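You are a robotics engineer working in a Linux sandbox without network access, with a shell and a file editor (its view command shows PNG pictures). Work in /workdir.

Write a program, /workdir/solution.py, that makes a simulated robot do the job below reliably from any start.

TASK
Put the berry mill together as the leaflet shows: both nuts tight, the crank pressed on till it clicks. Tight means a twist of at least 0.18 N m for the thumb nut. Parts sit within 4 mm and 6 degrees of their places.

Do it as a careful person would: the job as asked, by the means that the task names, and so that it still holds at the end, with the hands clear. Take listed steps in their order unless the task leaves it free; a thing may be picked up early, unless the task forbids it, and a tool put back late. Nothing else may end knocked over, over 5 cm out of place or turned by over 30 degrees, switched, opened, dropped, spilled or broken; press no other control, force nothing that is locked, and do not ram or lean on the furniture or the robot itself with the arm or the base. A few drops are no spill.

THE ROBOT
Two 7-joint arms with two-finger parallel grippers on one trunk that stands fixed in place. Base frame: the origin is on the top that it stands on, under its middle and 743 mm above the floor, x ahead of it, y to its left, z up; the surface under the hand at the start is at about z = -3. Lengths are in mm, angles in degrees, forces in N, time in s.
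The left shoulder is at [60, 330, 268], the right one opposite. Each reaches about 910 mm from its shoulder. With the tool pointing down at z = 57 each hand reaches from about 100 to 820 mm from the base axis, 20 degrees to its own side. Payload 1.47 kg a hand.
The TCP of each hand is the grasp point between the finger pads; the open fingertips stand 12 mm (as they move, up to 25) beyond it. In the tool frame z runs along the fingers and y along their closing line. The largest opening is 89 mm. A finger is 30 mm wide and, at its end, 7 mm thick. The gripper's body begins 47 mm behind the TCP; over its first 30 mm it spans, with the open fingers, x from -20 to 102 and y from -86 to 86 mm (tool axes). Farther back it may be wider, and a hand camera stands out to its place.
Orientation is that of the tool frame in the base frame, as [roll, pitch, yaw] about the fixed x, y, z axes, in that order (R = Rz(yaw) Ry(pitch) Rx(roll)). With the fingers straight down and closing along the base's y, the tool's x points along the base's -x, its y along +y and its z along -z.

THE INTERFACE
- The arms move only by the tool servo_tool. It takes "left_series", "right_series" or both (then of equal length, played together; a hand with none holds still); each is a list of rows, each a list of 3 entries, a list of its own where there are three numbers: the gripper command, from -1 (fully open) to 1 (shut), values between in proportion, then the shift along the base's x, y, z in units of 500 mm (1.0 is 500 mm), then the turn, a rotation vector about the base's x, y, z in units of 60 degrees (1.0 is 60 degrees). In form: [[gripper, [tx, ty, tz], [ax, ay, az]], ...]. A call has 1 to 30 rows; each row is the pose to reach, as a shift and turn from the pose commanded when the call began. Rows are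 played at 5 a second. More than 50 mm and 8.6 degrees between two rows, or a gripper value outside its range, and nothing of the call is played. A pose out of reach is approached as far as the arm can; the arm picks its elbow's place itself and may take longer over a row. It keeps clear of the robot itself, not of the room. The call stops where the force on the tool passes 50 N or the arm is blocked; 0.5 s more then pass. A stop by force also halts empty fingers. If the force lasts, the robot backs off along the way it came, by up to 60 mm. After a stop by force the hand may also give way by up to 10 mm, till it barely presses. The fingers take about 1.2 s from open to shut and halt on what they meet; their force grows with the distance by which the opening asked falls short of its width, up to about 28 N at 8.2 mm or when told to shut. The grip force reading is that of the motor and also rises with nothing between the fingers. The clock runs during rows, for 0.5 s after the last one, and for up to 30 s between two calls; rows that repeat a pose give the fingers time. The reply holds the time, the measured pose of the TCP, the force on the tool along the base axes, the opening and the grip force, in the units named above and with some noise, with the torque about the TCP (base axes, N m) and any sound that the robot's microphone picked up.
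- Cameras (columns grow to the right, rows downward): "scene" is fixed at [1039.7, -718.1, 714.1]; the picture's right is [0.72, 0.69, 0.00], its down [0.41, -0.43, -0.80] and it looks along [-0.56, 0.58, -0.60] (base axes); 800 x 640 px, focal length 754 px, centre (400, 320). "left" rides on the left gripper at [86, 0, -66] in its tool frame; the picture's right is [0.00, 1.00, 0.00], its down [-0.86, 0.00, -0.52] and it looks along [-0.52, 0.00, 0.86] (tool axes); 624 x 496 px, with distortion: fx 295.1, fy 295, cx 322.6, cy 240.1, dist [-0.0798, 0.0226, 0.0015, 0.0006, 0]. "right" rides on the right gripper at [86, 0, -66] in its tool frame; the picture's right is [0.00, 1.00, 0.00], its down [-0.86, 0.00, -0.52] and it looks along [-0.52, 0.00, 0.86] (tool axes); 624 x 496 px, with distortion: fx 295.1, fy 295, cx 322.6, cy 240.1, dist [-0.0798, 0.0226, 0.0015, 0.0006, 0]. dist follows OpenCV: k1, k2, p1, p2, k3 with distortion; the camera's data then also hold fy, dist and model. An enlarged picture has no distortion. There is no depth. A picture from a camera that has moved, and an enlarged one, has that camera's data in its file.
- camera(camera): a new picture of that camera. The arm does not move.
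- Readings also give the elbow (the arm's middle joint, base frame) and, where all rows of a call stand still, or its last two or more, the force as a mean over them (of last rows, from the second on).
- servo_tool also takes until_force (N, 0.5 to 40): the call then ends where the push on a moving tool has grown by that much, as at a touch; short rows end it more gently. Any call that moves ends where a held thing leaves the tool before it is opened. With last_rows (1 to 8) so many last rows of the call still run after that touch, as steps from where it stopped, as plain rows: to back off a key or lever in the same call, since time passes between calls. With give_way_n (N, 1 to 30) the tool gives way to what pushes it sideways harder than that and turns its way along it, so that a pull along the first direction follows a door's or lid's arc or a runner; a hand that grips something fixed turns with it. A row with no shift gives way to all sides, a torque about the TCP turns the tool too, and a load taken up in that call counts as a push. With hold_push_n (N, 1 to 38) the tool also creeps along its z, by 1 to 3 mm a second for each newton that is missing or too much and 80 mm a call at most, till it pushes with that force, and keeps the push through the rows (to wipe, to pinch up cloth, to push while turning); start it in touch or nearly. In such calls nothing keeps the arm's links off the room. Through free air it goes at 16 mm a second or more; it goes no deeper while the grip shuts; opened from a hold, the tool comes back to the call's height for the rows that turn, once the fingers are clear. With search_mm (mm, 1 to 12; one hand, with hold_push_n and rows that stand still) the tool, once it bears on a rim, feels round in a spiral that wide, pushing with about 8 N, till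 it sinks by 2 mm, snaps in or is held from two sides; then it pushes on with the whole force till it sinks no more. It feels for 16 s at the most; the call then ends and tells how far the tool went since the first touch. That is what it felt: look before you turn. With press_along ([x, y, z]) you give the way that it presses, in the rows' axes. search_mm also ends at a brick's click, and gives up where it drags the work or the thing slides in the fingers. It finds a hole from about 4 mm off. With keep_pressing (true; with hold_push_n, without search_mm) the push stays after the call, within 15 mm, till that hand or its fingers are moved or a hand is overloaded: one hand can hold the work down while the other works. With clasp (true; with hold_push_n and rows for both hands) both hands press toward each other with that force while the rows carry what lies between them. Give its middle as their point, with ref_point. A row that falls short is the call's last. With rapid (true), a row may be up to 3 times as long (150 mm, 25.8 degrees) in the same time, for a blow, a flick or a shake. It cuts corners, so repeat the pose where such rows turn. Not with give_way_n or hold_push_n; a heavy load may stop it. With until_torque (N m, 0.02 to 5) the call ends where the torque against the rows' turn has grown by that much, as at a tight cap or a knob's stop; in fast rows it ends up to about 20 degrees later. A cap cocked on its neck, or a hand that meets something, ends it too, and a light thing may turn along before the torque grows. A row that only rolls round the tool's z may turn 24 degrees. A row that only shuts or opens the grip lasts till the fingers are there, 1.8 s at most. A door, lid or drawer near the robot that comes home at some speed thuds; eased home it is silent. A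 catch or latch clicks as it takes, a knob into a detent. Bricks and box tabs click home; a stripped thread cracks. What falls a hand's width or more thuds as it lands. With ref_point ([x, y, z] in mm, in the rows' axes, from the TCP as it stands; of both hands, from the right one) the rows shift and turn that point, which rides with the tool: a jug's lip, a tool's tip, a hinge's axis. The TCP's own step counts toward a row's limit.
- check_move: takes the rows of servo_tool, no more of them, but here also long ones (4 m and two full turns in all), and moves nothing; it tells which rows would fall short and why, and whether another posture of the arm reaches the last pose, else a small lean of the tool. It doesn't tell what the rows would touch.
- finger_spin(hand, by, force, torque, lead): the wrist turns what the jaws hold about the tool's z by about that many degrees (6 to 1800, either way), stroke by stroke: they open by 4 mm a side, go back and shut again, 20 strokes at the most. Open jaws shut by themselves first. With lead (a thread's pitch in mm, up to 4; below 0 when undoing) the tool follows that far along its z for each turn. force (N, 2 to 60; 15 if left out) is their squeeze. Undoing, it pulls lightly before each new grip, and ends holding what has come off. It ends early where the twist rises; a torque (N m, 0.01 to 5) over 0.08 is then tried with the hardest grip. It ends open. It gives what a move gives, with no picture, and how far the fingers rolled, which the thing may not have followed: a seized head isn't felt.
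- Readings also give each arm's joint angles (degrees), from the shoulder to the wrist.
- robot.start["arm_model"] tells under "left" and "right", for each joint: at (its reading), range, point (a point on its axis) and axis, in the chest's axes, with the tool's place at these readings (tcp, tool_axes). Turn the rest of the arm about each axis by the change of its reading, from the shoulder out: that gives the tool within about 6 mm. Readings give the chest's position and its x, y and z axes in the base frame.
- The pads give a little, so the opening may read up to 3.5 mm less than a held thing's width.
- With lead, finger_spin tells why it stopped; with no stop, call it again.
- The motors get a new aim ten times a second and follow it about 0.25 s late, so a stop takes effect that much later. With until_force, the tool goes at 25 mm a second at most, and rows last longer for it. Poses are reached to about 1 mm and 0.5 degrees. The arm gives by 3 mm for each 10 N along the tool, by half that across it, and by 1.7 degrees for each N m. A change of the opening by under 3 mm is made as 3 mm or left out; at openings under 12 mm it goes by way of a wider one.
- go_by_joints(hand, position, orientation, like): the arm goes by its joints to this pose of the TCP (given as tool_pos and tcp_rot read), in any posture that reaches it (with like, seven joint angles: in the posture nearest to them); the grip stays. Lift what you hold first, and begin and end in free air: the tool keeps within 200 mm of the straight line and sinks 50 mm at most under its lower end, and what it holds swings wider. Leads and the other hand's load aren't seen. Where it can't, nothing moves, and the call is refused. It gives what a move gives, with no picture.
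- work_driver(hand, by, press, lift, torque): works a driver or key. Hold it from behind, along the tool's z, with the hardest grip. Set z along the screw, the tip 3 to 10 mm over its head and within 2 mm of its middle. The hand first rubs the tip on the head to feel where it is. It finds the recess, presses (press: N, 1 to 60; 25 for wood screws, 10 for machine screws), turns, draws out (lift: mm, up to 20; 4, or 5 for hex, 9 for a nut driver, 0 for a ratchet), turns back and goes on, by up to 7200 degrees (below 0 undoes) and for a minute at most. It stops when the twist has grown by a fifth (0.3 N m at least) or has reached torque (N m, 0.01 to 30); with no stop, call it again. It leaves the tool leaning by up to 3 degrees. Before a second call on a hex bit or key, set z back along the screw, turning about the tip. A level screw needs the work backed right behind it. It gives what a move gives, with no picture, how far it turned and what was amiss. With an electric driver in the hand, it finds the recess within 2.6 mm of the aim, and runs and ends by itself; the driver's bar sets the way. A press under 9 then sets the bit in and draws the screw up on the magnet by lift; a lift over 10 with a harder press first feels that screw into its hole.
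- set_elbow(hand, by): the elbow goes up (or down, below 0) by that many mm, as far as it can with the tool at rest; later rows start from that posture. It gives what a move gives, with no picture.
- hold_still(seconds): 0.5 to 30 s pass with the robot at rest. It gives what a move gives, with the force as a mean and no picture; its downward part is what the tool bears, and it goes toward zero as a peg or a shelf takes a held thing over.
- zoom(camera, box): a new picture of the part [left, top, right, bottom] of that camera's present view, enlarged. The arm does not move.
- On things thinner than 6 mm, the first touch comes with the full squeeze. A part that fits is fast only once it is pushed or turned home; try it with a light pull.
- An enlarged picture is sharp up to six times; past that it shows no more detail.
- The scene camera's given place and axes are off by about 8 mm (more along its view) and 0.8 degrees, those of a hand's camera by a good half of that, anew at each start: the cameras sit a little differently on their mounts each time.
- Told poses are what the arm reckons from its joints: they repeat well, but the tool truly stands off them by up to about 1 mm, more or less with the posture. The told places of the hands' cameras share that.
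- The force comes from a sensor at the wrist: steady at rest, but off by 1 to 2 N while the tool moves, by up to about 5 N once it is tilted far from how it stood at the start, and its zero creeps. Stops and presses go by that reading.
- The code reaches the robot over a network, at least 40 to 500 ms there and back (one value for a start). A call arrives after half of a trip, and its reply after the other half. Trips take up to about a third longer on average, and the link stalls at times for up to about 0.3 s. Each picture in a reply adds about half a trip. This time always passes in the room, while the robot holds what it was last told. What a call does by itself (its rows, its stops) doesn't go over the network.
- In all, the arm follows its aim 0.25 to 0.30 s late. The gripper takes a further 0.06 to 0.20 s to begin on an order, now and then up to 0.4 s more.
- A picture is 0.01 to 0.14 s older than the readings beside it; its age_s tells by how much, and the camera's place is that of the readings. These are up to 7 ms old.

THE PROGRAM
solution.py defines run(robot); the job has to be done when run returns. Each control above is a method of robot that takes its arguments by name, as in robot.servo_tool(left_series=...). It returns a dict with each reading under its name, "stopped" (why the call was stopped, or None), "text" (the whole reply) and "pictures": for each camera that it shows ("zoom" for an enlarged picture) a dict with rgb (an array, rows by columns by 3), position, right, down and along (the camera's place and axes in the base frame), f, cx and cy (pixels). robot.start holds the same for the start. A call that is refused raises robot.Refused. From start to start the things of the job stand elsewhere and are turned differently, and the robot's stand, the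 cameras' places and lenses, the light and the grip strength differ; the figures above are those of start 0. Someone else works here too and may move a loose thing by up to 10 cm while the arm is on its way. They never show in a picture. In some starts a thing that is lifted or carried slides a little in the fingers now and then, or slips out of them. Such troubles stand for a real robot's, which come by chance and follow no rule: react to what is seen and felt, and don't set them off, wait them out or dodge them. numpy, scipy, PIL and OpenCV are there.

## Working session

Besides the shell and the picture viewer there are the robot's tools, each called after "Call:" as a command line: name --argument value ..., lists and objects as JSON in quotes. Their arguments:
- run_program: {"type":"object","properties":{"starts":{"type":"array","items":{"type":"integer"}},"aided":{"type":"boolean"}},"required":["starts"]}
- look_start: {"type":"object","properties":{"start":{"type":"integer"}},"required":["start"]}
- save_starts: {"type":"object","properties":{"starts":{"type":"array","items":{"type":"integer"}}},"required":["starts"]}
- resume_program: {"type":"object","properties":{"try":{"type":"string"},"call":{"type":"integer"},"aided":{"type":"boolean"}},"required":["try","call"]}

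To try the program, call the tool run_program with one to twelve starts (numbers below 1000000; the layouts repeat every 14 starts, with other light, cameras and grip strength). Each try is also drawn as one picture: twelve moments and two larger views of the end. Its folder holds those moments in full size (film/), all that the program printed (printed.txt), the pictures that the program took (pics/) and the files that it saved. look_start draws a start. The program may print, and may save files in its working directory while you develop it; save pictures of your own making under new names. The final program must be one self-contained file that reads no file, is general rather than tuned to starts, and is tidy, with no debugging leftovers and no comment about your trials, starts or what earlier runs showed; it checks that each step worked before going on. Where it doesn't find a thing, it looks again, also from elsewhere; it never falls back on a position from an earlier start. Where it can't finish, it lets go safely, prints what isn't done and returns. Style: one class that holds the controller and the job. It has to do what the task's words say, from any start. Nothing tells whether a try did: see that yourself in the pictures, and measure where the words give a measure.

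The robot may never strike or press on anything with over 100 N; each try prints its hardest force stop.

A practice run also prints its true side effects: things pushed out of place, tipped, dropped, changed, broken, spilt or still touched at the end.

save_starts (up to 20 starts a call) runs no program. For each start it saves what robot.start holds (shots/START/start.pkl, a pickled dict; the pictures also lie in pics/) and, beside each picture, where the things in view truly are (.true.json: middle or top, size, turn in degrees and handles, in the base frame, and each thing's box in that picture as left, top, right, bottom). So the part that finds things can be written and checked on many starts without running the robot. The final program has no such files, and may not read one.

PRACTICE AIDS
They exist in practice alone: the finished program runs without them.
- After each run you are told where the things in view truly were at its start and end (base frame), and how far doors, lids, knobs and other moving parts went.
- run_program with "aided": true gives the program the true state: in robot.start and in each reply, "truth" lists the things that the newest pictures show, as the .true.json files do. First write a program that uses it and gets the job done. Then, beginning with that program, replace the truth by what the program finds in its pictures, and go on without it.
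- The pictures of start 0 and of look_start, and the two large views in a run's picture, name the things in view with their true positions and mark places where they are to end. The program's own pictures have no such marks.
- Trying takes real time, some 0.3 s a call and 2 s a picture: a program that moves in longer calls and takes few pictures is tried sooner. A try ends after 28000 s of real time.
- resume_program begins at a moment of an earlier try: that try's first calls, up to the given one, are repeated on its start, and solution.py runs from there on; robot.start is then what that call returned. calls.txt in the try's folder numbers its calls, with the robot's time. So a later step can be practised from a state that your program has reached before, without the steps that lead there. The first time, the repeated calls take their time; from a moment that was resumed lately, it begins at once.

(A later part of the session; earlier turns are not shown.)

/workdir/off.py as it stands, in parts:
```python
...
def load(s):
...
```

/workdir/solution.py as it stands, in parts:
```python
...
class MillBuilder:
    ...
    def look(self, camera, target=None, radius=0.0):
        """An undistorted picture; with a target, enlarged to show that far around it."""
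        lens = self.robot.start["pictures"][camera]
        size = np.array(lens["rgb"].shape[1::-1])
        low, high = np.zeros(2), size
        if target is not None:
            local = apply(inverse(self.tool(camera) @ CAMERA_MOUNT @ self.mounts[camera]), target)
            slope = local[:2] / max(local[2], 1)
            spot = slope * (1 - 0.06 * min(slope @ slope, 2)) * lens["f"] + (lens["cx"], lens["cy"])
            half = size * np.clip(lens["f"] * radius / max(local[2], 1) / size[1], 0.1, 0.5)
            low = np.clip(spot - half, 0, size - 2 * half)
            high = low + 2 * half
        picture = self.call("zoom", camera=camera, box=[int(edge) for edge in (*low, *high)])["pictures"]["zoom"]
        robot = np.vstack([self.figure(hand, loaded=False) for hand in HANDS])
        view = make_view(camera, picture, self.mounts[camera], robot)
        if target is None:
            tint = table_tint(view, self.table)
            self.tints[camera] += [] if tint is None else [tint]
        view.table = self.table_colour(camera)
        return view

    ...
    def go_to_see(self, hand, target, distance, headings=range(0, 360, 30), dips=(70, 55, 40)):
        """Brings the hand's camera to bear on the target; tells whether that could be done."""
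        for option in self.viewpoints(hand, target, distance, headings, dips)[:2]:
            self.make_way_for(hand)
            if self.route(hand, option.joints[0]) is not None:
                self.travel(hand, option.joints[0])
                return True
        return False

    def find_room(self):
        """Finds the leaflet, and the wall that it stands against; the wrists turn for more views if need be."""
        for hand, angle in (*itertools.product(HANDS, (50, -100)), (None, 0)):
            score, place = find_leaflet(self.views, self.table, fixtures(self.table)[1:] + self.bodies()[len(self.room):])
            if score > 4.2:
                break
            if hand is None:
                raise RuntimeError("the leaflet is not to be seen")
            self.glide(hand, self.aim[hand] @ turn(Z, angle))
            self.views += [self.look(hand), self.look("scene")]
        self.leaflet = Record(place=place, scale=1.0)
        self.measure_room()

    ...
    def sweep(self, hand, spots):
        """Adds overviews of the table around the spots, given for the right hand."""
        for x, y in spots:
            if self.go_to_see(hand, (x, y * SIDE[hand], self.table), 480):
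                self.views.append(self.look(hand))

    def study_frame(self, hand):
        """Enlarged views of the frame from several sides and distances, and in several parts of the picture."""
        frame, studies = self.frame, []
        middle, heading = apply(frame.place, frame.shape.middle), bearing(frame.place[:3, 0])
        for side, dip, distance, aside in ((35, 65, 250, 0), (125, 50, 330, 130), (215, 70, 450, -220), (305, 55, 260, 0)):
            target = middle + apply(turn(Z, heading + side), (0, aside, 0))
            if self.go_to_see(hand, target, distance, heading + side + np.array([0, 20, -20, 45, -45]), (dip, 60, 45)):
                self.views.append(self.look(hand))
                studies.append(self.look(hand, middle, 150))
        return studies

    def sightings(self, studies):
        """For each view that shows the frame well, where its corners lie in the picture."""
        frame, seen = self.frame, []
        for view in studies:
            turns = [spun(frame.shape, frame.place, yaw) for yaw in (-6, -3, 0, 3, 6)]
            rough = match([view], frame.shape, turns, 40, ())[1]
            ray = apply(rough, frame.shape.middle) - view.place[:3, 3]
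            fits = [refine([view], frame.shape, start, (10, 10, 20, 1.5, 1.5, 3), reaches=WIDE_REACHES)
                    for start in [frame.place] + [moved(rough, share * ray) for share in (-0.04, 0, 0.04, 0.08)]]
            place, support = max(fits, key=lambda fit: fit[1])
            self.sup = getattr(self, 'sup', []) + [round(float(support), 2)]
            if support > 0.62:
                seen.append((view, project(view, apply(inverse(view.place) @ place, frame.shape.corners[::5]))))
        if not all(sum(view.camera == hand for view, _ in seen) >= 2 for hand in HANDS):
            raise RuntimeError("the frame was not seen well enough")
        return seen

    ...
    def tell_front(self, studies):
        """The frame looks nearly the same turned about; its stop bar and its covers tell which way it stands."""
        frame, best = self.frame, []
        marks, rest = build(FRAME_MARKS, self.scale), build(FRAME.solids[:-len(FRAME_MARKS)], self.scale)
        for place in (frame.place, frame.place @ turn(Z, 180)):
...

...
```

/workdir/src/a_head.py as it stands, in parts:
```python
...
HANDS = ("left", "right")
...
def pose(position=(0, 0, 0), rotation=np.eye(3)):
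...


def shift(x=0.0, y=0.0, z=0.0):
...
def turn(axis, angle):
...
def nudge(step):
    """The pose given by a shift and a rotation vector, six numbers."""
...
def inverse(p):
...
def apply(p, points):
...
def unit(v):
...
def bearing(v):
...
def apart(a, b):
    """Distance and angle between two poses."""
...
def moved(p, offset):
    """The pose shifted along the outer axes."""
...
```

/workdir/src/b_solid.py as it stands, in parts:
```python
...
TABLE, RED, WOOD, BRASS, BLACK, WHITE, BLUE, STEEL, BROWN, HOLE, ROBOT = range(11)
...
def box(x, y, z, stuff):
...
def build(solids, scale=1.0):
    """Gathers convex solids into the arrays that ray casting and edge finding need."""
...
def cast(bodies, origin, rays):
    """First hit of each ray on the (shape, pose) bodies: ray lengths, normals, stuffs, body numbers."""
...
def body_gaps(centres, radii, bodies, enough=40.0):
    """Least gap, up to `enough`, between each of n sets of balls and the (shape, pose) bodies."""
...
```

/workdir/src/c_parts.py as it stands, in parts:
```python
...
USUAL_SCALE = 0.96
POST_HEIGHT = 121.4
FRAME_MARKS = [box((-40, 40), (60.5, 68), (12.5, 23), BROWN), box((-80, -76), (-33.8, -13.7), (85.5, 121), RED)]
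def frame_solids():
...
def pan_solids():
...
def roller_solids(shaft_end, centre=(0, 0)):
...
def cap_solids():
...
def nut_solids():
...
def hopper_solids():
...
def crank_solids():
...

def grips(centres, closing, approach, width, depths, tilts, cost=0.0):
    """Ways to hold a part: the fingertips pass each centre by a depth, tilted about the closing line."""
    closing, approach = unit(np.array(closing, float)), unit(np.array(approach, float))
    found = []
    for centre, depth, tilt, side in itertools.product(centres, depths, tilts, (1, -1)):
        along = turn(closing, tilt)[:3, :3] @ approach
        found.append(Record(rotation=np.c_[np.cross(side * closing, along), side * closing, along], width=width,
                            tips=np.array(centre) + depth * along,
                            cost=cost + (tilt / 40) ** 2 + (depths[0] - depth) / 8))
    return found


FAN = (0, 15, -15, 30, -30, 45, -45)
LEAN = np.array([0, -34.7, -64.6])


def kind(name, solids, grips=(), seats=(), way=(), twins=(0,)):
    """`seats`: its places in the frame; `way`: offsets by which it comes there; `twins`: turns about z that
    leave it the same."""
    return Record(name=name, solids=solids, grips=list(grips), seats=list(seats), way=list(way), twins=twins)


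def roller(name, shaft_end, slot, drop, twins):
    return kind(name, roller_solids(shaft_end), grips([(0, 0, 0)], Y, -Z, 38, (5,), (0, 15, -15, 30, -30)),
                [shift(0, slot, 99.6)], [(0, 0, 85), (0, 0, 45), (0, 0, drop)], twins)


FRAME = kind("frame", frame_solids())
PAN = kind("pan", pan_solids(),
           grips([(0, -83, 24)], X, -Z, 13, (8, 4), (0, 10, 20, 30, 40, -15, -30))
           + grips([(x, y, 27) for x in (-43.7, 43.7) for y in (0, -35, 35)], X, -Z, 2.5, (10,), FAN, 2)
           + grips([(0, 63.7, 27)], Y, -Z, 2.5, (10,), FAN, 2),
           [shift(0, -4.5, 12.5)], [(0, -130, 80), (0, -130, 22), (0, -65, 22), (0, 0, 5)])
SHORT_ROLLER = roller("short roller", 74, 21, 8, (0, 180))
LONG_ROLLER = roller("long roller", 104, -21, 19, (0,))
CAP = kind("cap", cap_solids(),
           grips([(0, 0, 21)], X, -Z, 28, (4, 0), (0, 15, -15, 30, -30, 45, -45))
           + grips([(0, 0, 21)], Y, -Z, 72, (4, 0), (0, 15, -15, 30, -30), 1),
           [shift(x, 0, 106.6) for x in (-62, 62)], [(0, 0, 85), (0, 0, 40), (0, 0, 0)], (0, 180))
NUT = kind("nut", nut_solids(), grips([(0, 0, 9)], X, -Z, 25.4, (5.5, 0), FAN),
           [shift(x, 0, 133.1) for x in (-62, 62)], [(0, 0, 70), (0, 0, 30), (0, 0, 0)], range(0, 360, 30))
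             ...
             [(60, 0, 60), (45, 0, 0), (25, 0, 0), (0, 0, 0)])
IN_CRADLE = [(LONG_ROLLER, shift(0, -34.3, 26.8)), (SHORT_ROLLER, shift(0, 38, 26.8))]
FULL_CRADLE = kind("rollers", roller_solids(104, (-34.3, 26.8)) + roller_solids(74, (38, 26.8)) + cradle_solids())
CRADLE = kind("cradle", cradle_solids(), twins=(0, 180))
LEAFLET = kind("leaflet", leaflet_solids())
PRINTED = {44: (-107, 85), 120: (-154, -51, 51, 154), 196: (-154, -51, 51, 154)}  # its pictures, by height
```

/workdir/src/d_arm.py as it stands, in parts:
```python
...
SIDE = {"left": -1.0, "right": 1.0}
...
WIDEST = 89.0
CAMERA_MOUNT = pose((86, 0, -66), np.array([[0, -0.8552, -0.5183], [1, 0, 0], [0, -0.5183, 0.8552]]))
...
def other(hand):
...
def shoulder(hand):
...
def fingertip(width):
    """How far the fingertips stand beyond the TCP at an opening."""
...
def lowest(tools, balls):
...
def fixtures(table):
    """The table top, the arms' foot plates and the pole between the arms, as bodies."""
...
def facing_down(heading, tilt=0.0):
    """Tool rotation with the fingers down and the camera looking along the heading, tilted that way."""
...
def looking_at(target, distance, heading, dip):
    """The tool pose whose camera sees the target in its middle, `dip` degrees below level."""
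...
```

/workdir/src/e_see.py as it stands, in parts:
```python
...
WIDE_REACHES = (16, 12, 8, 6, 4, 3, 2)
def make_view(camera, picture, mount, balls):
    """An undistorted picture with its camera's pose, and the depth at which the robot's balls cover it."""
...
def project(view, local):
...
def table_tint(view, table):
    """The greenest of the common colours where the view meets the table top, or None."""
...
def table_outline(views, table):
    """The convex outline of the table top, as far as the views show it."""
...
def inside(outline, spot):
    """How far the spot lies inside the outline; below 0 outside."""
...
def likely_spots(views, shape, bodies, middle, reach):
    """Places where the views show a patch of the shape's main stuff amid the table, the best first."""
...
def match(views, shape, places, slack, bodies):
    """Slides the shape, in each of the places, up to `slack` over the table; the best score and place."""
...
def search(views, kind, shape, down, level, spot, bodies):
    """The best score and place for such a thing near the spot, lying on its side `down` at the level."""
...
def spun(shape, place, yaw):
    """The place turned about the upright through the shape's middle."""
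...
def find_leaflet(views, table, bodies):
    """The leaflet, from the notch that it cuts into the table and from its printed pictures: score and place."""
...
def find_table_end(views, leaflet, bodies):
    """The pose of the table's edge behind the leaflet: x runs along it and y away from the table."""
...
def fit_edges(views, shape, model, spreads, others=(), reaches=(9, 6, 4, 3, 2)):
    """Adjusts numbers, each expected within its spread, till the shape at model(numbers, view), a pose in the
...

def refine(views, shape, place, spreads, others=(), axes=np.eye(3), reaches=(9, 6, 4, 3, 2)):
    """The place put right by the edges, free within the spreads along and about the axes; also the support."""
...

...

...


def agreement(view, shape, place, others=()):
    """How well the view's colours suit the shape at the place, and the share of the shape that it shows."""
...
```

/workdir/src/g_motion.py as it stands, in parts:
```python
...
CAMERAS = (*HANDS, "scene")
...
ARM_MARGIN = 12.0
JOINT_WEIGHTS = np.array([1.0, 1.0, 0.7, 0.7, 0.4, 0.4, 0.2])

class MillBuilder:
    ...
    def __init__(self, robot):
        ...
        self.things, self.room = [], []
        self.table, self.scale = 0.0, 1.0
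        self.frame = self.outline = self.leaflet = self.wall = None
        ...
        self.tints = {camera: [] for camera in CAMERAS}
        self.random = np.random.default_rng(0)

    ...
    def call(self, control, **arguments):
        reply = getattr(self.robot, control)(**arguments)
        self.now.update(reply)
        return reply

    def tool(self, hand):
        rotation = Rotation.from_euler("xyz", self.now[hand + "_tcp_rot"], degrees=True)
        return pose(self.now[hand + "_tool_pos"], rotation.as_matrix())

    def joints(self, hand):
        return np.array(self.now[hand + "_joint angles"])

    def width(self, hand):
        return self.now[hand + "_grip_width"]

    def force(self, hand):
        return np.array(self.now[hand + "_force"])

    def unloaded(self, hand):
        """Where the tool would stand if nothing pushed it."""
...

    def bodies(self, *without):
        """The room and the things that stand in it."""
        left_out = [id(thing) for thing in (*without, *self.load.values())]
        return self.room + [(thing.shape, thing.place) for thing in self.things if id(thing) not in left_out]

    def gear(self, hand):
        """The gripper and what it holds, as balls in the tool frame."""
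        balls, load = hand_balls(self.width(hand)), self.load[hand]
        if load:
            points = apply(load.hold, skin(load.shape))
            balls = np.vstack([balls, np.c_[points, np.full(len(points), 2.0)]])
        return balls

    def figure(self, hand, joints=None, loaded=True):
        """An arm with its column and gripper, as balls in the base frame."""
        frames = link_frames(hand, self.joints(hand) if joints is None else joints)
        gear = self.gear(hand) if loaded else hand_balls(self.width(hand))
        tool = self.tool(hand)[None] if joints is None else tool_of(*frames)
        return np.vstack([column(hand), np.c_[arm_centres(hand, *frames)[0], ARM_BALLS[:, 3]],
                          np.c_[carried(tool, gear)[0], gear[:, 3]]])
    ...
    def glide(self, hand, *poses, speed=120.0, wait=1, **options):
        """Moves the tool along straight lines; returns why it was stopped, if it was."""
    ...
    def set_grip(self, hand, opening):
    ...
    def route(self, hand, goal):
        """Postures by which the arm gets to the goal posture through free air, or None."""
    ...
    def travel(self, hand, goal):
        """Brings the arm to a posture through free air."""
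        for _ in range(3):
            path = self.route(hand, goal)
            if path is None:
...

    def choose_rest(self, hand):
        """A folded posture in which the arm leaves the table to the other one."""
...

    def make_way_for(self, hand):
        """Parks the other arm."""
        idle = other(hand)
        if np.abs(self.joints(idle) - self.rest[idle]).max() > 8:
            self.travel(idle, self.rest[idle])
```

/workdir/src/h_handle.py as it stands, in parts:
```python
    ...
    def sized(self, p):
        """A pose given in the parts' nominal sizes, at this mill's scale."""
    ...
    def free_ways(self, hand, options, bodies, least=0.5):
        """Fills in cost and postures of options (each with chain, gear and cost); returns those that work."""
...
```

```bash
cd /workdir && cp -r src src_old && python3 - <<'E'
# ---- parts
p='src/c_parts.py';s=open(p).read()
a=s.index("def grips(");b=s.index("IN_CRADLE =")
s=s[:a]+'''def grips(centres, closing, approach, width, depths, tilts, cost=0.0):
    """Ways to hold a part: the fingertips pass each centre by a depth, tilted about the closing line."""
    closing, approach = unit(np.array(closing, float)), unit(np.array(approach, float))
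    found = []
    for centre, depth, tilt, side in itertools.product(centres, depths, tilts, (1, -1)):
        along = turn(closing, tilt)[:3, :3] @ approach
        found.append(Record(rotation=np.c_[np.cross(side * closing, along), side * closing, along], width=width,
                            tips=np.array(centre) + depth * along, cost=cost + (depths[0] - depth) / 8))
    return found


def kind(name, solids, grips=(), pinches=(), faces=((-Z, 0),), twins=(0,), seats=(), way=(), feel=4.0, after=()):
    """A kind of thing.

    grips, pinches: ways to hold it for fitting, and further ways that serve to move it or turn it over.
    faces: the sides that it can lie on, each with the number of flips that it needs before fitting.
    twins: turns about its z that leave it the same.
    seats, way: its places in the frame, and the offsets by which it comes there.
    feel: how far past the way's end the hand feels for the seat.
    after: moves in the tool's frame that the hand must be able to make there.
    """
    return Record(name=name, solids=solids, grips=list(grips), pinches=list(grips) + list(pinches), faces=faces,
                  twins=twins, seats=list(seats), way=list(way), feel=feel, after=list(after))


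def roller(name, shaft_end, slot, drop, twins):
    return kind(name, roller_solids(shaft_end), grips([(0, 0, 0)], Y, -Z, 38, (5,), FAN[:5]),
                grips([(0, 0, 0)], Y, -Z, 38, (5,), FAN[5:]), twins=twins,
                seats=[shift(0, slot, 99.6)], way=[(0, 0, 85), (0, 0, 45), (0, 0, drop)], feel=0.0)


FAN = (0, 15, -15, 30, -30, 45, -45)
ROUND = range(-180, 180, 15)
LEAN = np.array([0, -34.7, -64.6])
SLOPE = unit(np.array([0, 89.5, -33.2]))
STROKE = 170.0
FRAME = kind("frame", frame_solids(), grips([(x, 0, POST_HEIGHT) for x in (-64, 64)], X, -Z, 32, (32,), FAN[:5]))
PAN = kind("pan", pan_solids(), grips([(0, -83, 24)], X, -Z, 13, (8, 4), (0, 10, 20, 30, 40, 50, -15, -30)),
           grips([(0, -80, 24)], X, -Z, 13, (6,), ROUND, 0.5) + grips([(0, -80, 0 + 24.5)], Z, Y, 17, (6,), ROUND, 0.5)
           + grips([(x, y, 27) for x in (-43.7, 43.7) for y in (0, -35, 35)], X, -Z, 2.5, (10,), FAN, 2)
           + grips([(0, 63.7, 27)], Y, -Z, 2.5, (10,), FAN, 2),
           faces=((-Z, 0), (Y, 1), (Z, 2), (X, 2), (-X, 2)), seats=[shift(0, -4.5, 12.5)],
           way=[(0, -130, 80), (0, -130, 22), (0, -65, 22), (0, -30, 5), (0, 0, 5)])
SHORT_ROLLER = roller("short roller", 74, 21, 8, (0, 180))
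LONG_ROLLER = roller("long roller", 104, -21, 19, (0,))
CAP = kind("cap", cap_solids(),
           grips([(0, 0, 21)], X, -Z, 28, (4, 0), FAN) + grips([(0, 0, 21)], Y, -Z, 72, (4, 0), FAN[:5], 1),
           grips([(0, 0, 19)], X, -Z, 28, (3,), ROUND, 0.5) + grips([(0, 0, 20)], Y, -Z, 72, (4, 0), ROUND, 1),
           faces=((-Z, 0), (X, 1), (-X, 1), (Z, 2)), twins=(0, 180),
           seats=[shift(x, 0, 106.6) for x in (-62, 62)], way=[(0, 0, 85), (0, 0, 40), (0, 0, 0)])
NUT = kind("nut", nut_solids(), grips([(0, 0, 9)], X, -Z, 25.4, (5.5,), (0,)),
           grips([(0, 0, 9)], X, -Z, 25.4, (3, -1), ROUND),
           faces=((-Z, 0), (Y, 1), (Z, 2)), twins=range(0, 360, 30),
           seats=[shift(x, 0, 133.1) for x in (-62, 62)], way=[(0, 0, 70), (0, 0, 30), (0, 0, 9)],
           after=[turn(Z, share * STROKE) for share in (0.25, 0.5, 0, -0.25, -0.5, 0)])
HOPPER = kind("hopper", hopper_solids(),
              grips([(42, 0, 78)], X, -Z, 8, (14,), FAN)
              + grips([(42, y, 78) for y in (-40, 40)], X, -Z, 8, (14,), FAN, 1.5)
              + grips([(0, 76, 78.5)], np.cross(X, LEAN), LEAN, 7, (14,), FAN, 1.5),
              grips([(42, 0, 36)], X, Z, 8, (14,), ROUND, 0.5) + grips([(0, 48.6, 10)], Y, Z, 8.4, (8,), ROUND, 1.5),
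              faces=((-Z, 0), (X, 1), (SLOPE, 1), (Z, 2)), twins=(0, 180),
              seats=[shift(0, 0, 100.3)], way=[(0, 0, 90), (0, 0, 50), (0, 0, 0)])
CRANK = kind("crank", crank_solids(),
             [grip for side in (Y, -Y) for grip in grips([(46, 0, -64)], Z, side, 22, (7, 2), FAN)],
             faces=((Y, 0), (-Y, 0)), seats=[shift(82, -21, 99.6) @ turn(X, angle) for angle in range(-90, 91, 15)],
             way=[(60, 0, 60), (45, 0, 0), (25, 0, 0), (0, 0, 0)])
'''.replace("0 + 24.5","24.5")+s[b:]
s=s.replace("PRINTED =","""STEPS = [(PAN, PAN.seats), (SHORT_ROLLER, SHORT_ROLLER.seats), (LONG_ROLLER, LONG_ROLLER.seats),
         (CAP, CAP.seats[:1]), (CAP, CAP.seats[1:]), (NUT, NUT.seats[:1]), (NUT, NUT.seats[1:]),
         (HOPPER, HOPPER.seats), (CRANK, CRANK.seats)]
PRINTED =""")
open(p,'w').write(s)

# ---- see
p='src/e_see.py';s=open(p).read()
a=s.index("def refine(");b=s.index("def agreement")
s=s[:a]+'''def refine(views, shape, place, spreads, others=(), reaches=(9, 6, 4, 3, 2), pivot=None):
    """The place put right by the edges, free within the spreads along and about the pivot's axes; also the support."""
    pivot = pose(apply(place, shape.middle)) if pivot is None else pivot

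    def placed(numbers):
        return pivot @ nudge(numbers) @ inverse(pivot) @ place

    numbers, support = fit_edges(views, shape, lambda numbers, view: inverse(view.place) @ placed(numbers),
                                 spreads, others, reaches)
    return placed(numbers), support


'''+s[b:]
open(p,'w').write(s)

# ---- motion
p='src/g_motion.py';s=open(p).read()
s=s.replace('''        self.now.update(reply)
        return reply
''','''        self.now.update(reply)
        self.snapped = self.snapped or "snap" in reply["text"]
        for hand, thing in self.load.items():
            if thing:
                thing.place = self.tool(hand) @ thing.hold
                if "left the tool" in (reply.get("stopped") or ""):
                    self.miss(thing, "slipped out of the fingers")
        return reply

    def miss(self, thing, how):
        """Notes that a thing has to be looked for again, and breaks off the step."""
        thing.lost = True
        self.load = {hand: None if load is thing else load for hand, load in self.load.items()}
        raise RuntimeError(f"the {thing.kind.name} {how}")
''')
s=s.replace('''        self.random =''','''        self.way_out = {hand: [] for hand in HANDS}
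        self.snapped = False
        self.random =''')
a=s.index("    def bodies(");b=s.index("    def gear(")
s=s[:a]+'''    def bodies(self, *without):
        """The room and the things in it, but for those named, those in the hands and those that are lost."""
        left_out = [id(thing) for thing in (*without, *self.load.values())]
        return self.room + [(thing.shape, thing.place) for thing in self.things
                            if id(thing) not in left_out and not thing.lost]

    def scenery(self, *without):
        """What may hide something in a picture."""
        held = [thing for thing in self.load.values() if thing and not any(thing is each for each in without)]
        return self.bodies(*without)[1:] + [(thing.shape, thing.place) for thing in held]

    def mill(self):
        """The frame and the parts that sit in it."""
        return [thing for thing in self.things if thing.seat is not None]

    def loose(self):
        return [thing for thing in self.things if thing.seat is None and thing.kind.seats]

'''+s[b:]
s=s.replace('''    def make_way_for(self, hand):
        """Parks the other arm."""
        idle = other(hand)
        if np.abs(self.joints(idle) - self.rest[idle]).max() > 8:
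            self.travel(idle, self.rest[idle])
''','''    def parked(self, hand):
        return np.abs(self.joints(hand) - self.rest[hand]).max() < 8

    def make_way_for(self, hand):
        """Parks the other arm."""
        if not self.parked(other(hand)):
            self.travel(other(hand), self.rest[other(hand)])

    def withdraw(self, hand):
        """Leads the tool back into free air by the way that was noted when it went in."""
        poses, self.way_out[hand] = self.way_out[hand], []
        if poses:
            self.glide(hand, *poses, speed=80)
''')
s=s.replace('''        """Brings the arm to a posture through free air."""
''','''        """Brings the arm to a posture through free air."""
        self.withdraw(hand)
''')
open(p,'w').write(s)
E
cat > src/f_look.py <<'E'

    # ----------------------------------------------------------- looking

    def look(self, camera, target=None, radius=0.0):
        """An undistorted picture; with a target, enlarged to show that far around it."""
        lens = self.robot.start["pictures"][camera]
        size = np.array(lens["rgb"].shape[1::-1])
        low, high = np.zeros(2), size
        if target is not None:
            local = apply(inverse(self.camera(camera)), target)
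            slope = local[:2] / max(local[2], 1)
            spot = slope * (1 - 0.06 * min(slope @ slope, 2)) * lens["f"] + (lens["cx"], lens["cy"])
            half = size * np.clip(lens["f"] * radius / max(local[2], 1) / size[1], 0.1, 0.5)
            low = np.clip(spot - half, 0, size - 2 * half)
            high = low + 2 * half
        picture = self.call("zoom", camera=camera, box=[int(edge) for edge in (*low, *high)])["pictures"]["zoom"]
        robot = np.vstack([self.figure(hand, loaded=False) for hand in HANDS])
        view = make_view(camera, picture, self.mounts[camera], robot)
        if target is None and len(self.tints[camera]) < 7:
            tint = table_tint(view, self.table)
            self.tints[camera] += [] if tint is None else [tint]
        view.table = self.table_colour(camera)
        return view

    def look_at(self, hand, shape, place):
        return self.look(hand, apply(place, shape.middle), 1.2 * shape.radius + 50)

    def camera(self, hand):
        return self.tool(hand) @ CAMERA_MOUNT @ self.mounts[hand]

    def table_colour(self, camera):
        return np.median(self.tints[camera] or sum(self.tints.values(), []), axis=0)

    def viewpoints(self, hand, target, distance, headings, dips, screens):
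        """Free poses from which the hand's camera sees the target past the screens, the easiest first."""
        options = []
        for heading, dip in itertools.product(headings, dips):
            tool = looking_at(target, distance, heading, dip)
            eye = (tool @ CAMERA_MOUNT)[:3, 3]
            if (lowest(tool[None], self.gear(hand))[0] > self.floor
                    and cast(screens, eye, (target - eye)[None])[0][0] > 1):
                options.append(Record(chain=tool[None], opening=self.width(hand), cost=abs(dip - dips[0]) / 30))
        options = self.free_ways(hand, options, self.bodies(), 25)
        return sorted(options, key=lambda option: option.cost + self.effort(hand, option.joints[0]))

    def effort(self, hand, joints):
        return np.linalg.norm((joints - self.joints(hand)) * JOINT_WEIGHTS) / 150

    def go_to_see(self, hand, target, distance, headings=range(0, 360, 30), dips=(70, 55, 40), screens=()):
        """Brings the hand's camera to bear on the target; tells whether that could be done."""
        for option in self.viewpoints(hand, np.asarray(target, float), distance, headings, dips, screens)[:2]:
            self.make_way_for(hand)
            if self.route(hand, option.joints[0]) is not None:
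                self.travel(hand, option.joints[0])
                return True
        return False

    def close_view(self, shape, place, others):
        """A clear, enlarged view of a shape at a place, from where a hand stands or can go; else None."""
        middle = apply(place, shape.middle)
        for hand in HANDS:
            ray = middle - self.camera(hand)[:3, 3]
            if np.linalg.norm(ray) < 480 and unit(ray)[2] < -0.7 and unit(ray) @ self.camera(hand)[:3, 2] > 0.75:
                view = self.look_at(hand, shape, place)
                if agreement(view, shape, place, others)[1] > 0.97:
                    return view
        for hand in sorted(HANDS, key=lambda hand: np.linalg.norm(middle - shoulder(hand)) + 400 * self.parked(hand)):
            if self.go_to_see(hand, middle, 240 + shape.radius, screens=others):
                return self.look_at(hand, shape, place)
        return None

    def sweep(self, hand, spots):
        """Adds overviews of the table around the spots, given for the right hand."""
        for x, y in spots:
            if self.go_to_see(hand, (x, y * SIDE[hand], self.table), 480):
                self.views.append(self.look(hand))

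    # ---------------------------------------------------------- the room

    def find_room(self):
        """Finds the leaflet, and the wall that it stands against; the wrists turn for more views if need be."""
        things = self.bodies()[len(self.room):]
        for hand, angle in (*itertools.product(HANDS, (50, -100)), (None, 0)):
            score, place = find_leaflet(self.views, self.table, fixtures(self.table)[1:] + things)
            if score > 4.2 or self.leaflet:
                break
            if hand is None:
                raise RuntimeError("the leaflet is not to be seen")
            self.glide(hand, self.aim[hand] @ turn(Z, angle))
            self.views += [self.look(hand), self.look("scene")]
        guesses = [place] if self.leaflet is None else [
            start @ shift(y=back) for start in (place, self.leaflet.place) for back in (0, -35, -70)]
        self.leaflet = max((fit_leaflet(self.views, guess, self.table, things) for guess in guesses),
                           key=lambda fit: fit.support)
        self.room = fixtures(self.table) + [(build(LEAFLET.solids, self.leaflet.scale), self.leaflet.place)]
        self.wall = find_table_end(self.views, self.leaflet.place, self.room[1:])
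        taken_up = (apply(inverse(self.wall), self.first_figure[:, :3])[:, 1] + self.first_figure[:, 3]).max()
        self.room.append((build([box((-3000, 3000), (max(taken_up, 10), 900), (-5, 2000), WHITE)]), self.wall))
        self.outline = table_outline(self.views, self.table)
        for hand in HANDS:
            self.choose_rest(hand)

    # ------------------------------------------------------- calibrating

    def study_frame(self, hand):
        """Enlarged views of the frame from several sides and distances, and in several parts of the picture."""
        frame, studies = self.frame, []
        middle, facing = apply(frame.place, frame.shape.middle), bearing(frame.place[:3, 0])
        stands = [(35, 65, 250, 0), (125, 50, 330, 130), (215, 70, 450, -220), (305, 55, 260, 0)]
        spares = [(80, 70, 450, 200), (260, 70, 260, 0), (170, 60, 300, -100), (350, 60, 400, 150)]
        for number, (side, dip, distance, aside) in enumerate(stands + spares):
            if number >= len(stands) and len(studies) >= len(stands):
                break
            target = middle + apply(turn(Z, facing + side), (0, aside, 0))
            if self.go_to_see(hand, target, distance, facing + side + np.array([0, 20, -20, 45, -45]), (dip, 60, 45)):
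                self.views.append(self.look(hand))
                studies.append(self.look(hand, middle, 150))
        return studies

    def sightings(self, studies):
        """For each view that shows the frame well, where its corners lie in the picture."""
        frame, seen = self.frame, []
        for view in studies:
            turns = [spun(frame.shape, frame.place, yaw) for yaw in (-6, -3, 0, 3, 6)]
            rough = match([view], frame.shape, turns, 40, ())[1]
            ray = apply(rough, frame.shape.middle) - view.place[:3, 3]
            fits = [refine([view], frame.shape, start, (10, 10, 20, 1.5, 1.5, 3), reaches=WIDE_REACHES)
                    for start in [frame.place] + [moved(rough, share * ray) for share in (-0.04, 0, 0.04, 0.08)]]
            place, support = max(fits, key=lambda fit: fit[1])
            if support > 0.62:
                seen.append((view, project(view, apply(inverse(view.place) @ place, frame.shape.corners[::5]))))
        if not all(sum(view.camera == hand for view, _ in seen) >= 2 for hand in HANDS):
            raise RuntimeError("the frame was not seen well enough")
        return seen

    def calibrate(self, studies, post=None):
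        """Finds the hand cameras' true mounts, the mill's scale and the table's height from views of the frame
        and, once it has been felt, the height of its posts."""
        seen, start, corners = self.sightings(studies), self.frame.place, build(FRAME.solids).corners[::5]
        spreads = np.r_[30, 30, 10, 5, 0.05, np.tile((5, 5, 7, 0.6, 0.6, 0.6), 2)]

        def mount(numbers, hand):
            return nudge(numbers[5:].reshape(2, 6)[HANDS.index(hand)])

        def placed(numbers):
            return shift(*start[:2, 3]) @ shift(*numbers[:3]) @ turn(Z, bearing(start[:3, 0]) + numbers[3])

        def misses(numbers):
            scale = USUAL_SCALE + numbers[4]
            points = apply(placed(numbers), corners * scale)
            felt = 0.0 if post is None else numbers[2] + POST_HEIGHT * scale - post
            return np.concatenate([numbers / spreads / 2, np.full(20, 2 * felt)] + [
                (project(view, apply(inverse(view.told @ mount(numbers, view.camera)), points)) - spots).ravel() / 2
                for view, spots in seen])

        numbers = optimize.least_squares(misses, np.zeros(len(spreads)), loss="soft_l1", x_scale=spreads).x
        self.mounts.update({hand: mount(numbers, hand) for hand in HANDS})
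        self.table, self.scale = numbers[2], USUAL_SCALE + numbers[4]
        self.frame.place, self.frame.shape = placed(numbers), build(FRAME.solids, self.scale)
        for view in self.views + studies:
            view.place, view.table = view.told @ self.mounts[view.camera], self.table_colour(view.camera)

    def tell_front(self, studies):
        """The frame looks nearly the same turned about; its stop bar and its covers tell which way it stands."""
        marks, rest = build(FRAME_MARKS, self.scale), build(FRAME.solids[:-len(FRAME_MARKS)], self.scale)
        self.frame.place = max((self.frame.place, self.frame.place @ turn(Z, 180)), key=lambda place: refine(
            studies, marks, place, np.full(6, 0.2), [(rest, place)], (3, 2))[1])

    def feel_post(self):
        """The height of the frame's posts, by a touch with the shut fingers."""
        tops = [self.frame.place @ self.sized(shift(x, y, POST_HEIGHT)) for x in (-62, 62) for y in (-43, 43)]
        touches = [top @ facing_down(heading) @ shift(z=-fingertip(0)) for top in tops for heading in range(0, 360, 45)]
        ways = [way for hand in HANDS for way in self.free_ways(hand, [
            Record(chain=np.array([moved(at, 75 * Z), moved(at, 28 * Z)]), opening=0.0, cost=2.0 * self.parked(hand))
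            for at in touches], self.bodies())]
        hand = self.begin(sorted(ways, key=lambda way: way.cost)).hand
        above = self.aim[hand]
        self.way_out[hand] = [above]
        self.glide(hand, moved(above, -45 * Z))
        touched = self.glide(hand, moved(above, -100 * Z), speed=15, until_force=4)
        height = self.unloaded(hand)[2, 3] - fingertip(0)
        self.withdraw(hand)
        self.set_grip(hand, WIDEST)
        if not touched or abs(height - POST_HEIGHT * self.scale) > 22:
            raise RuntimeError("the frame's post was not where it was seen")
        return height

    # ------------------------------------------------------ finding things

    def add(self, kind, place, seat=None):
        self.things.append(Record(kind=kind, shape=build(kind.solids, self.scale), place=place, seat=seat,
                                  hold=None, lost=False, tried=[]))
        return self.things[-1]

    def place_at(self, thing, place):
        """Notes a thing's new place; what sits in the frame goes with it."""
        thing.place, thing.lost = place, False
        for part in self.mill() if thing is self.frame else ():
            part.place, part.lost = place @ self.sized(part.seat), False

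    def candidates(self, kind, views, spots, others, downs):
        """Places on the table, at the spots, where such a thing may lie: (rating, place), the best first."""
        shape, found = build(kind.solids, self.scale), []
        for spot, down in itertools.product(spots, downs):
            score, place = search(views, kind, shape, down, self.table, spot, others)
            for yaw in (0, 180)[:2 if len(kind.twins) == 1 else 1] if score > 0.25 else ():
                fitted, rating = settle(views, shape, spun(shape, place, yaw), others)
                found.append((rating * score ** 0.3, fitted))
        return sorted(found, key=lambda pair: -pair[0])

    def guesses(self, kind, downs):
        """Places where the overviews show something like a thing of the kind, one for each spot, the best first."""
        shape, others = build(kind.solids, self.scale), self.scenery()
        level = self.table + shape.middle[2] - shape.corners[:, 2].min()
        spots = [spot for spot in likely_spots(self.views, shape, others, (400, 0, level), 800)
                 if inside(self.outline, spot) > 0 and body_gaps(spot[None, None], [0.0], others)[0] > 6]
        found = [best for spot in spots[:5] for best in self.candidates(kind, self.views, [spot], others, downs)[:1]]
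        return [place for _, place in sorted(found, key=lambda pair: -pair[0])]

    def find(self, kind, near=None):
        """The place of a thing of the kind that is not yet known, made sure of in a close view."""
        shape, downs = build(kind.solids, self.scale), [down for down, _ in kind.faces]
        sweeps = [(hand, [(x, y * SIDE[hand])]) for x, y in ([] if near is None else [near[:2]]) for hand in HANDS]
        sweeps += [(hand, spots) for spots in (OVERVIEWS, FURTHER_OVERVIEWS) for hand in HANDS]
        best, refuted = (FAIRLY_SURE, None), []
        for hand, spots in [(None, [])] + sorted(sweeps[:2], key=lambda sweep: self.parked(sweep[0])) + sweeps[2:]:
            self.sweep(hand, spots)
            upright = [down for down, flips in kind.faces if flips == 0]
            for guess in self.guesses(kind, upright if near is None and hand is None else downs)[:3]:
                middle, others = apply(guess, shape.middle), self.scenery()
                if any(np.linalg.norm(middle - spot) < 15 for spot in refuted):
                    continue
                refuted.append(middle)
                view = self.close_view(shape, guess, others)
                for rating, place in self.candidates(kind, [view], [middle], others, downs)[:1] if view else ():
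                    if rating > SURE:
                        return place
                    best = max(best, (rating, place), key=lambda pair: pair[0])
            if best[1] is not None and hand:
                return best[1]
        raise RuntimeError(f"the {kind.name} is not to be seen")

    def find_again(self, thing):
        """Looks for a thing that is not where it was believed to be."""
        for part in self.mill() if thing is self.frame else ():
            part.lost = True
        self.views = [self.look(camera) for camera in CAMERAS]
        place = self.find(thing.kind, apply(thing.place, thing.shape.middle))
        if thing is self.frame and apart(place, thing.place)[1] > 90:
            place = place @ turn(Z, 180)
        self.place_at(thing, place)

    def survey(self):
        """Finds the room, the frame and the loose parts, and calibrates the cameras on the way."""
        self.views = [self.look(camera) for camera in CAMERAS[::-1]]
        self.find_room()
        for hand in HANDS[::-1]:
            self.sweep(hand, OVERVIEWS)
        self.find_room()
        self.floor = 150.0
        self.frame = self.add(FRAME, np.eye(4), seat=np.eye(4))
        self.persist(self.measure_mill)
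        self.find_room()
        for kind in (HOPPER, PAN, FULL_CRADLE, CRANK, CAP, CAP, NUT, NUT):
            place = self.find(kind)
            for part, offset in IN_CRADLE if kind is FULL_CRADLE else [(kind, np.eye(4))]:
                self.add(part, place @ self.sized(offset))
        self.floor = self.table + 105

    def measure_mill(self):
        """Finds the frame and takes from it the mill's scale, the table's height and the cameras' mounts."""
        self.frame.lost, self.frame.seat = True, None
        try:
            guesses = self.guesses(FRAME, [-Z])
            if not guesses:
                raise RuntimeError("the frame is not to be seen")
            self.frame.place, self.frame.lost = guesses[0], False
            studies = [view for hand in sorted(HANDS, key=self.parked) for view in self.study_frame(hand)]
            self.calibrate(studies)
            self.tell_front(studies)
            self.calibrate(studies, self.feel_post())
        except RuntimeError:
            self.views = [self.look("scene")]
            for hand in HANDS:
                self.sweep(hand, OVERVIEWS + FURTHER_OVERVIEWS)
            raise
        finally:
            self.frame.lost, self.frame.seat = False, np.eye(4)

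    # --------------------------------------------------- keeping track

    def sight(self, hand, thing, spread):
        """Puts a thing's place right by a close view, unless it is hidden; breaks off if it is not there."""
        view, others = self.look_at(hand, thing.shape, thing.place), self.scenery(thing)
        if agreement(view, thing.shape, thing.place, others)[1] > 0.2:
            place, rating = settle([view], thing.shape, thing.place, others, spread)
            if rating < STILL_THERE:
                self.miss(thing, "is not where it was")
            self.place_at(thing, place)

    def check_neighbours(self, hand):
        """Breaks off if a loose thing in view has left its place."""
        view = self.look(hand)
        for thing in self.loose():
            if thing is not self.load[hand]:
                suits, shown = agreement(view, thing.shape, thing.place, self.scenery(thing))
                if shown > 0.8 and suits < 0.25:
                    self.miss(thing, "has been moved")

    def check_hold(self, hand):
        """Sees how the part lies in the fingers now; breaks off if it is gone."""
        thing, tool = self.load[hand], self.tool(hand)
        view, others = self.look_at(hand, thing.shape, thing.place), self.scenery(thing)
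        pads = tool @ shift(z=fingertip(self.width(hand)) - 8)
        fits = [refine([view], thing.shape, pads @ slip @ inverse(pads) @ thing.place, (3, 0.6, 3, 0.7, 4, 0.7),
                       others, WIDE_REACHES[1:], pads) for slip in SLIPS]
        place, support = max(fits, key=lambda fit: fit[1] - 0.004 * sum(apart(fit[0], thing.place)))
        if support * agreement(view, thing.shape, place, others)[0] > STILL_THERE:
            thing.place, thing.hold = place, inverse(tool) @ place
        elif self.width(hand) < 1:
            self.miss(thing, "is not in the fingers")
        else:
            raise RuntimeError(f"the {thing.kind.name} lies askew in the fingers")

    def check_seat(self, hand, thing, seats):
        """Sees that a part that was let go sits in one of the seats, and notes that; else breaks off."""
        places = [self.frame.place @ self.sized(seat) for seat in seats]
        view, others = self.look_at(hand, thing.shape, places[len(places) // 2]), self.scenery(thing)
        seat, goal = max(zip(seats, places), key=lambda pair: np.prod(agreement(view, thing.shape, pair[1], others)))
        fits = [refine([view], thing.shape, moved(goal, lift * Z), (2.5, 2.5, 2.5, 4, 4, 4), others, WIDE_REACHES[2:])
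                for lift in (0, 10, 20)]
        place, support = max(fits, key=lambda fit: fit[1] - 0.006 * apart(fit[0], goal)[0])
        thing.place, thing.seat = place, None
        if support * agreement(view, thing.shape, place, others)[0] < STILL_THERE:
            self.miss(thing, "is not in its seat")
        if apart(place, goal)[0] > 3.8 or apart(place, goal)[1] > 10:
            raise RuntimeError(f"the {thing.kind.name} sits askew")
        thing.place, thing.seat = goal, seat
E
cat >> src/e_see.py <<'E'


def settle(views, shape, place, others, spread=6.0):
    """Fits a thing that lies on the table to the views that show it best: its place and how well it suits."""
    middle = apply(place, shape.middle)
    worth = np.array([agreement(view, shape, place, others)[1] * view.f / np.linalg.norm(middle - view.place[:3, 3])
                      * (1.0 if view.camera in HANDS else 0.2) for view in views])
    views = [views[i] for i in np.argsort(-worth)[:4] if worth[i] > 0.3 * worth.max()]
    if not views:
        return place, 0.0
    reaches = [reach for reach in WIDE_REACHES if reach <= max(worth.max() * spread * 1.5, 4)] + [2]
    place, support = refine(views, shape, place, (spread, spread, 0.7, 0.2, 0.2, spread), others, reaches)
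    suits, shown = np.array([agreement(view, shape, place, others) for view in views]).T
    return place, support * (suits @ shown) / (shown.sum() + 0.01)


def fit_leaflet(views, guess, table, others):
    """The leaflet's place and scale, by its edges, and their support."""
    foot = moved(guess, (0, 0, table - guess[2, 3])) @ shift(y=-96)

    def placed(numbers):
        return foot @ shift(*numbers[:2]) @ turn(Z, numbers[2]) @ shift(y=96 * (1 + numbers[3]))

    def model(numbers, view):
        local = inverse(view.place) @ placed(numbers)
        return pose(local[:3, 3] / (1 + numbers[3]), local[:3, :3])

    numbers, support = fit_edges(views, build(LEAFLET.solids[:1]), model, (10, 10, 3, 0.04), others, (12, 9, 6, 4, 3))
    return Record(place=placed(numbers), scale=1 + numbers[3], support=support)
E
python3 - <<'E'
p='/workdir/src/g_motion.py';s=open(p).read()
s=s.replace('''JOINT_WEIGHTS =''','''OVERVIEWS = [(150, -170), (450, -330), (720, -150)]
FURTHER_OVERVIEWS = [(600, -560), (200, -580), (450, -30), (20, -120), (900, -200)]
SURE, FAIRLY_SURE, STILL_THERE = 0.55, 0.4, 0.3  # how well edges and colours have to suit a thing
SLIPS = [np.eye(4), turn(Y, 12), turn(Y, -12), shift(x=6), shift(x=-6), shift(z=6)]
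JOINT_WEIGHTS =''')
s=s.replace("self.table, self.scale = 0.0, 1.0","self.table, self.scale = 0.0, USUAL_SCALE")
open(p,'w').write(s)
p='/workdir/src/c_parts.py';s=open(p).read()
s=s.replace('IN_CRADLE = [(LONG_ROLLER, shift(0, -34.3, 26.8)), (SHORT_ROLLER, shift(0, 38, 26.8))]\n','')
s=s.replace('LEAFLET = kind','IN_CRADLE = [(CRADLE, np.eye(4)), (LONG_ROLLER, shift(0, -34.3, 26.8)), (SHORT_ROLLER, shift(0, 38, 26.8))]\nLEAFLET = kind')
open(p,'w').write(s)
E
```

```text
(no output)
```

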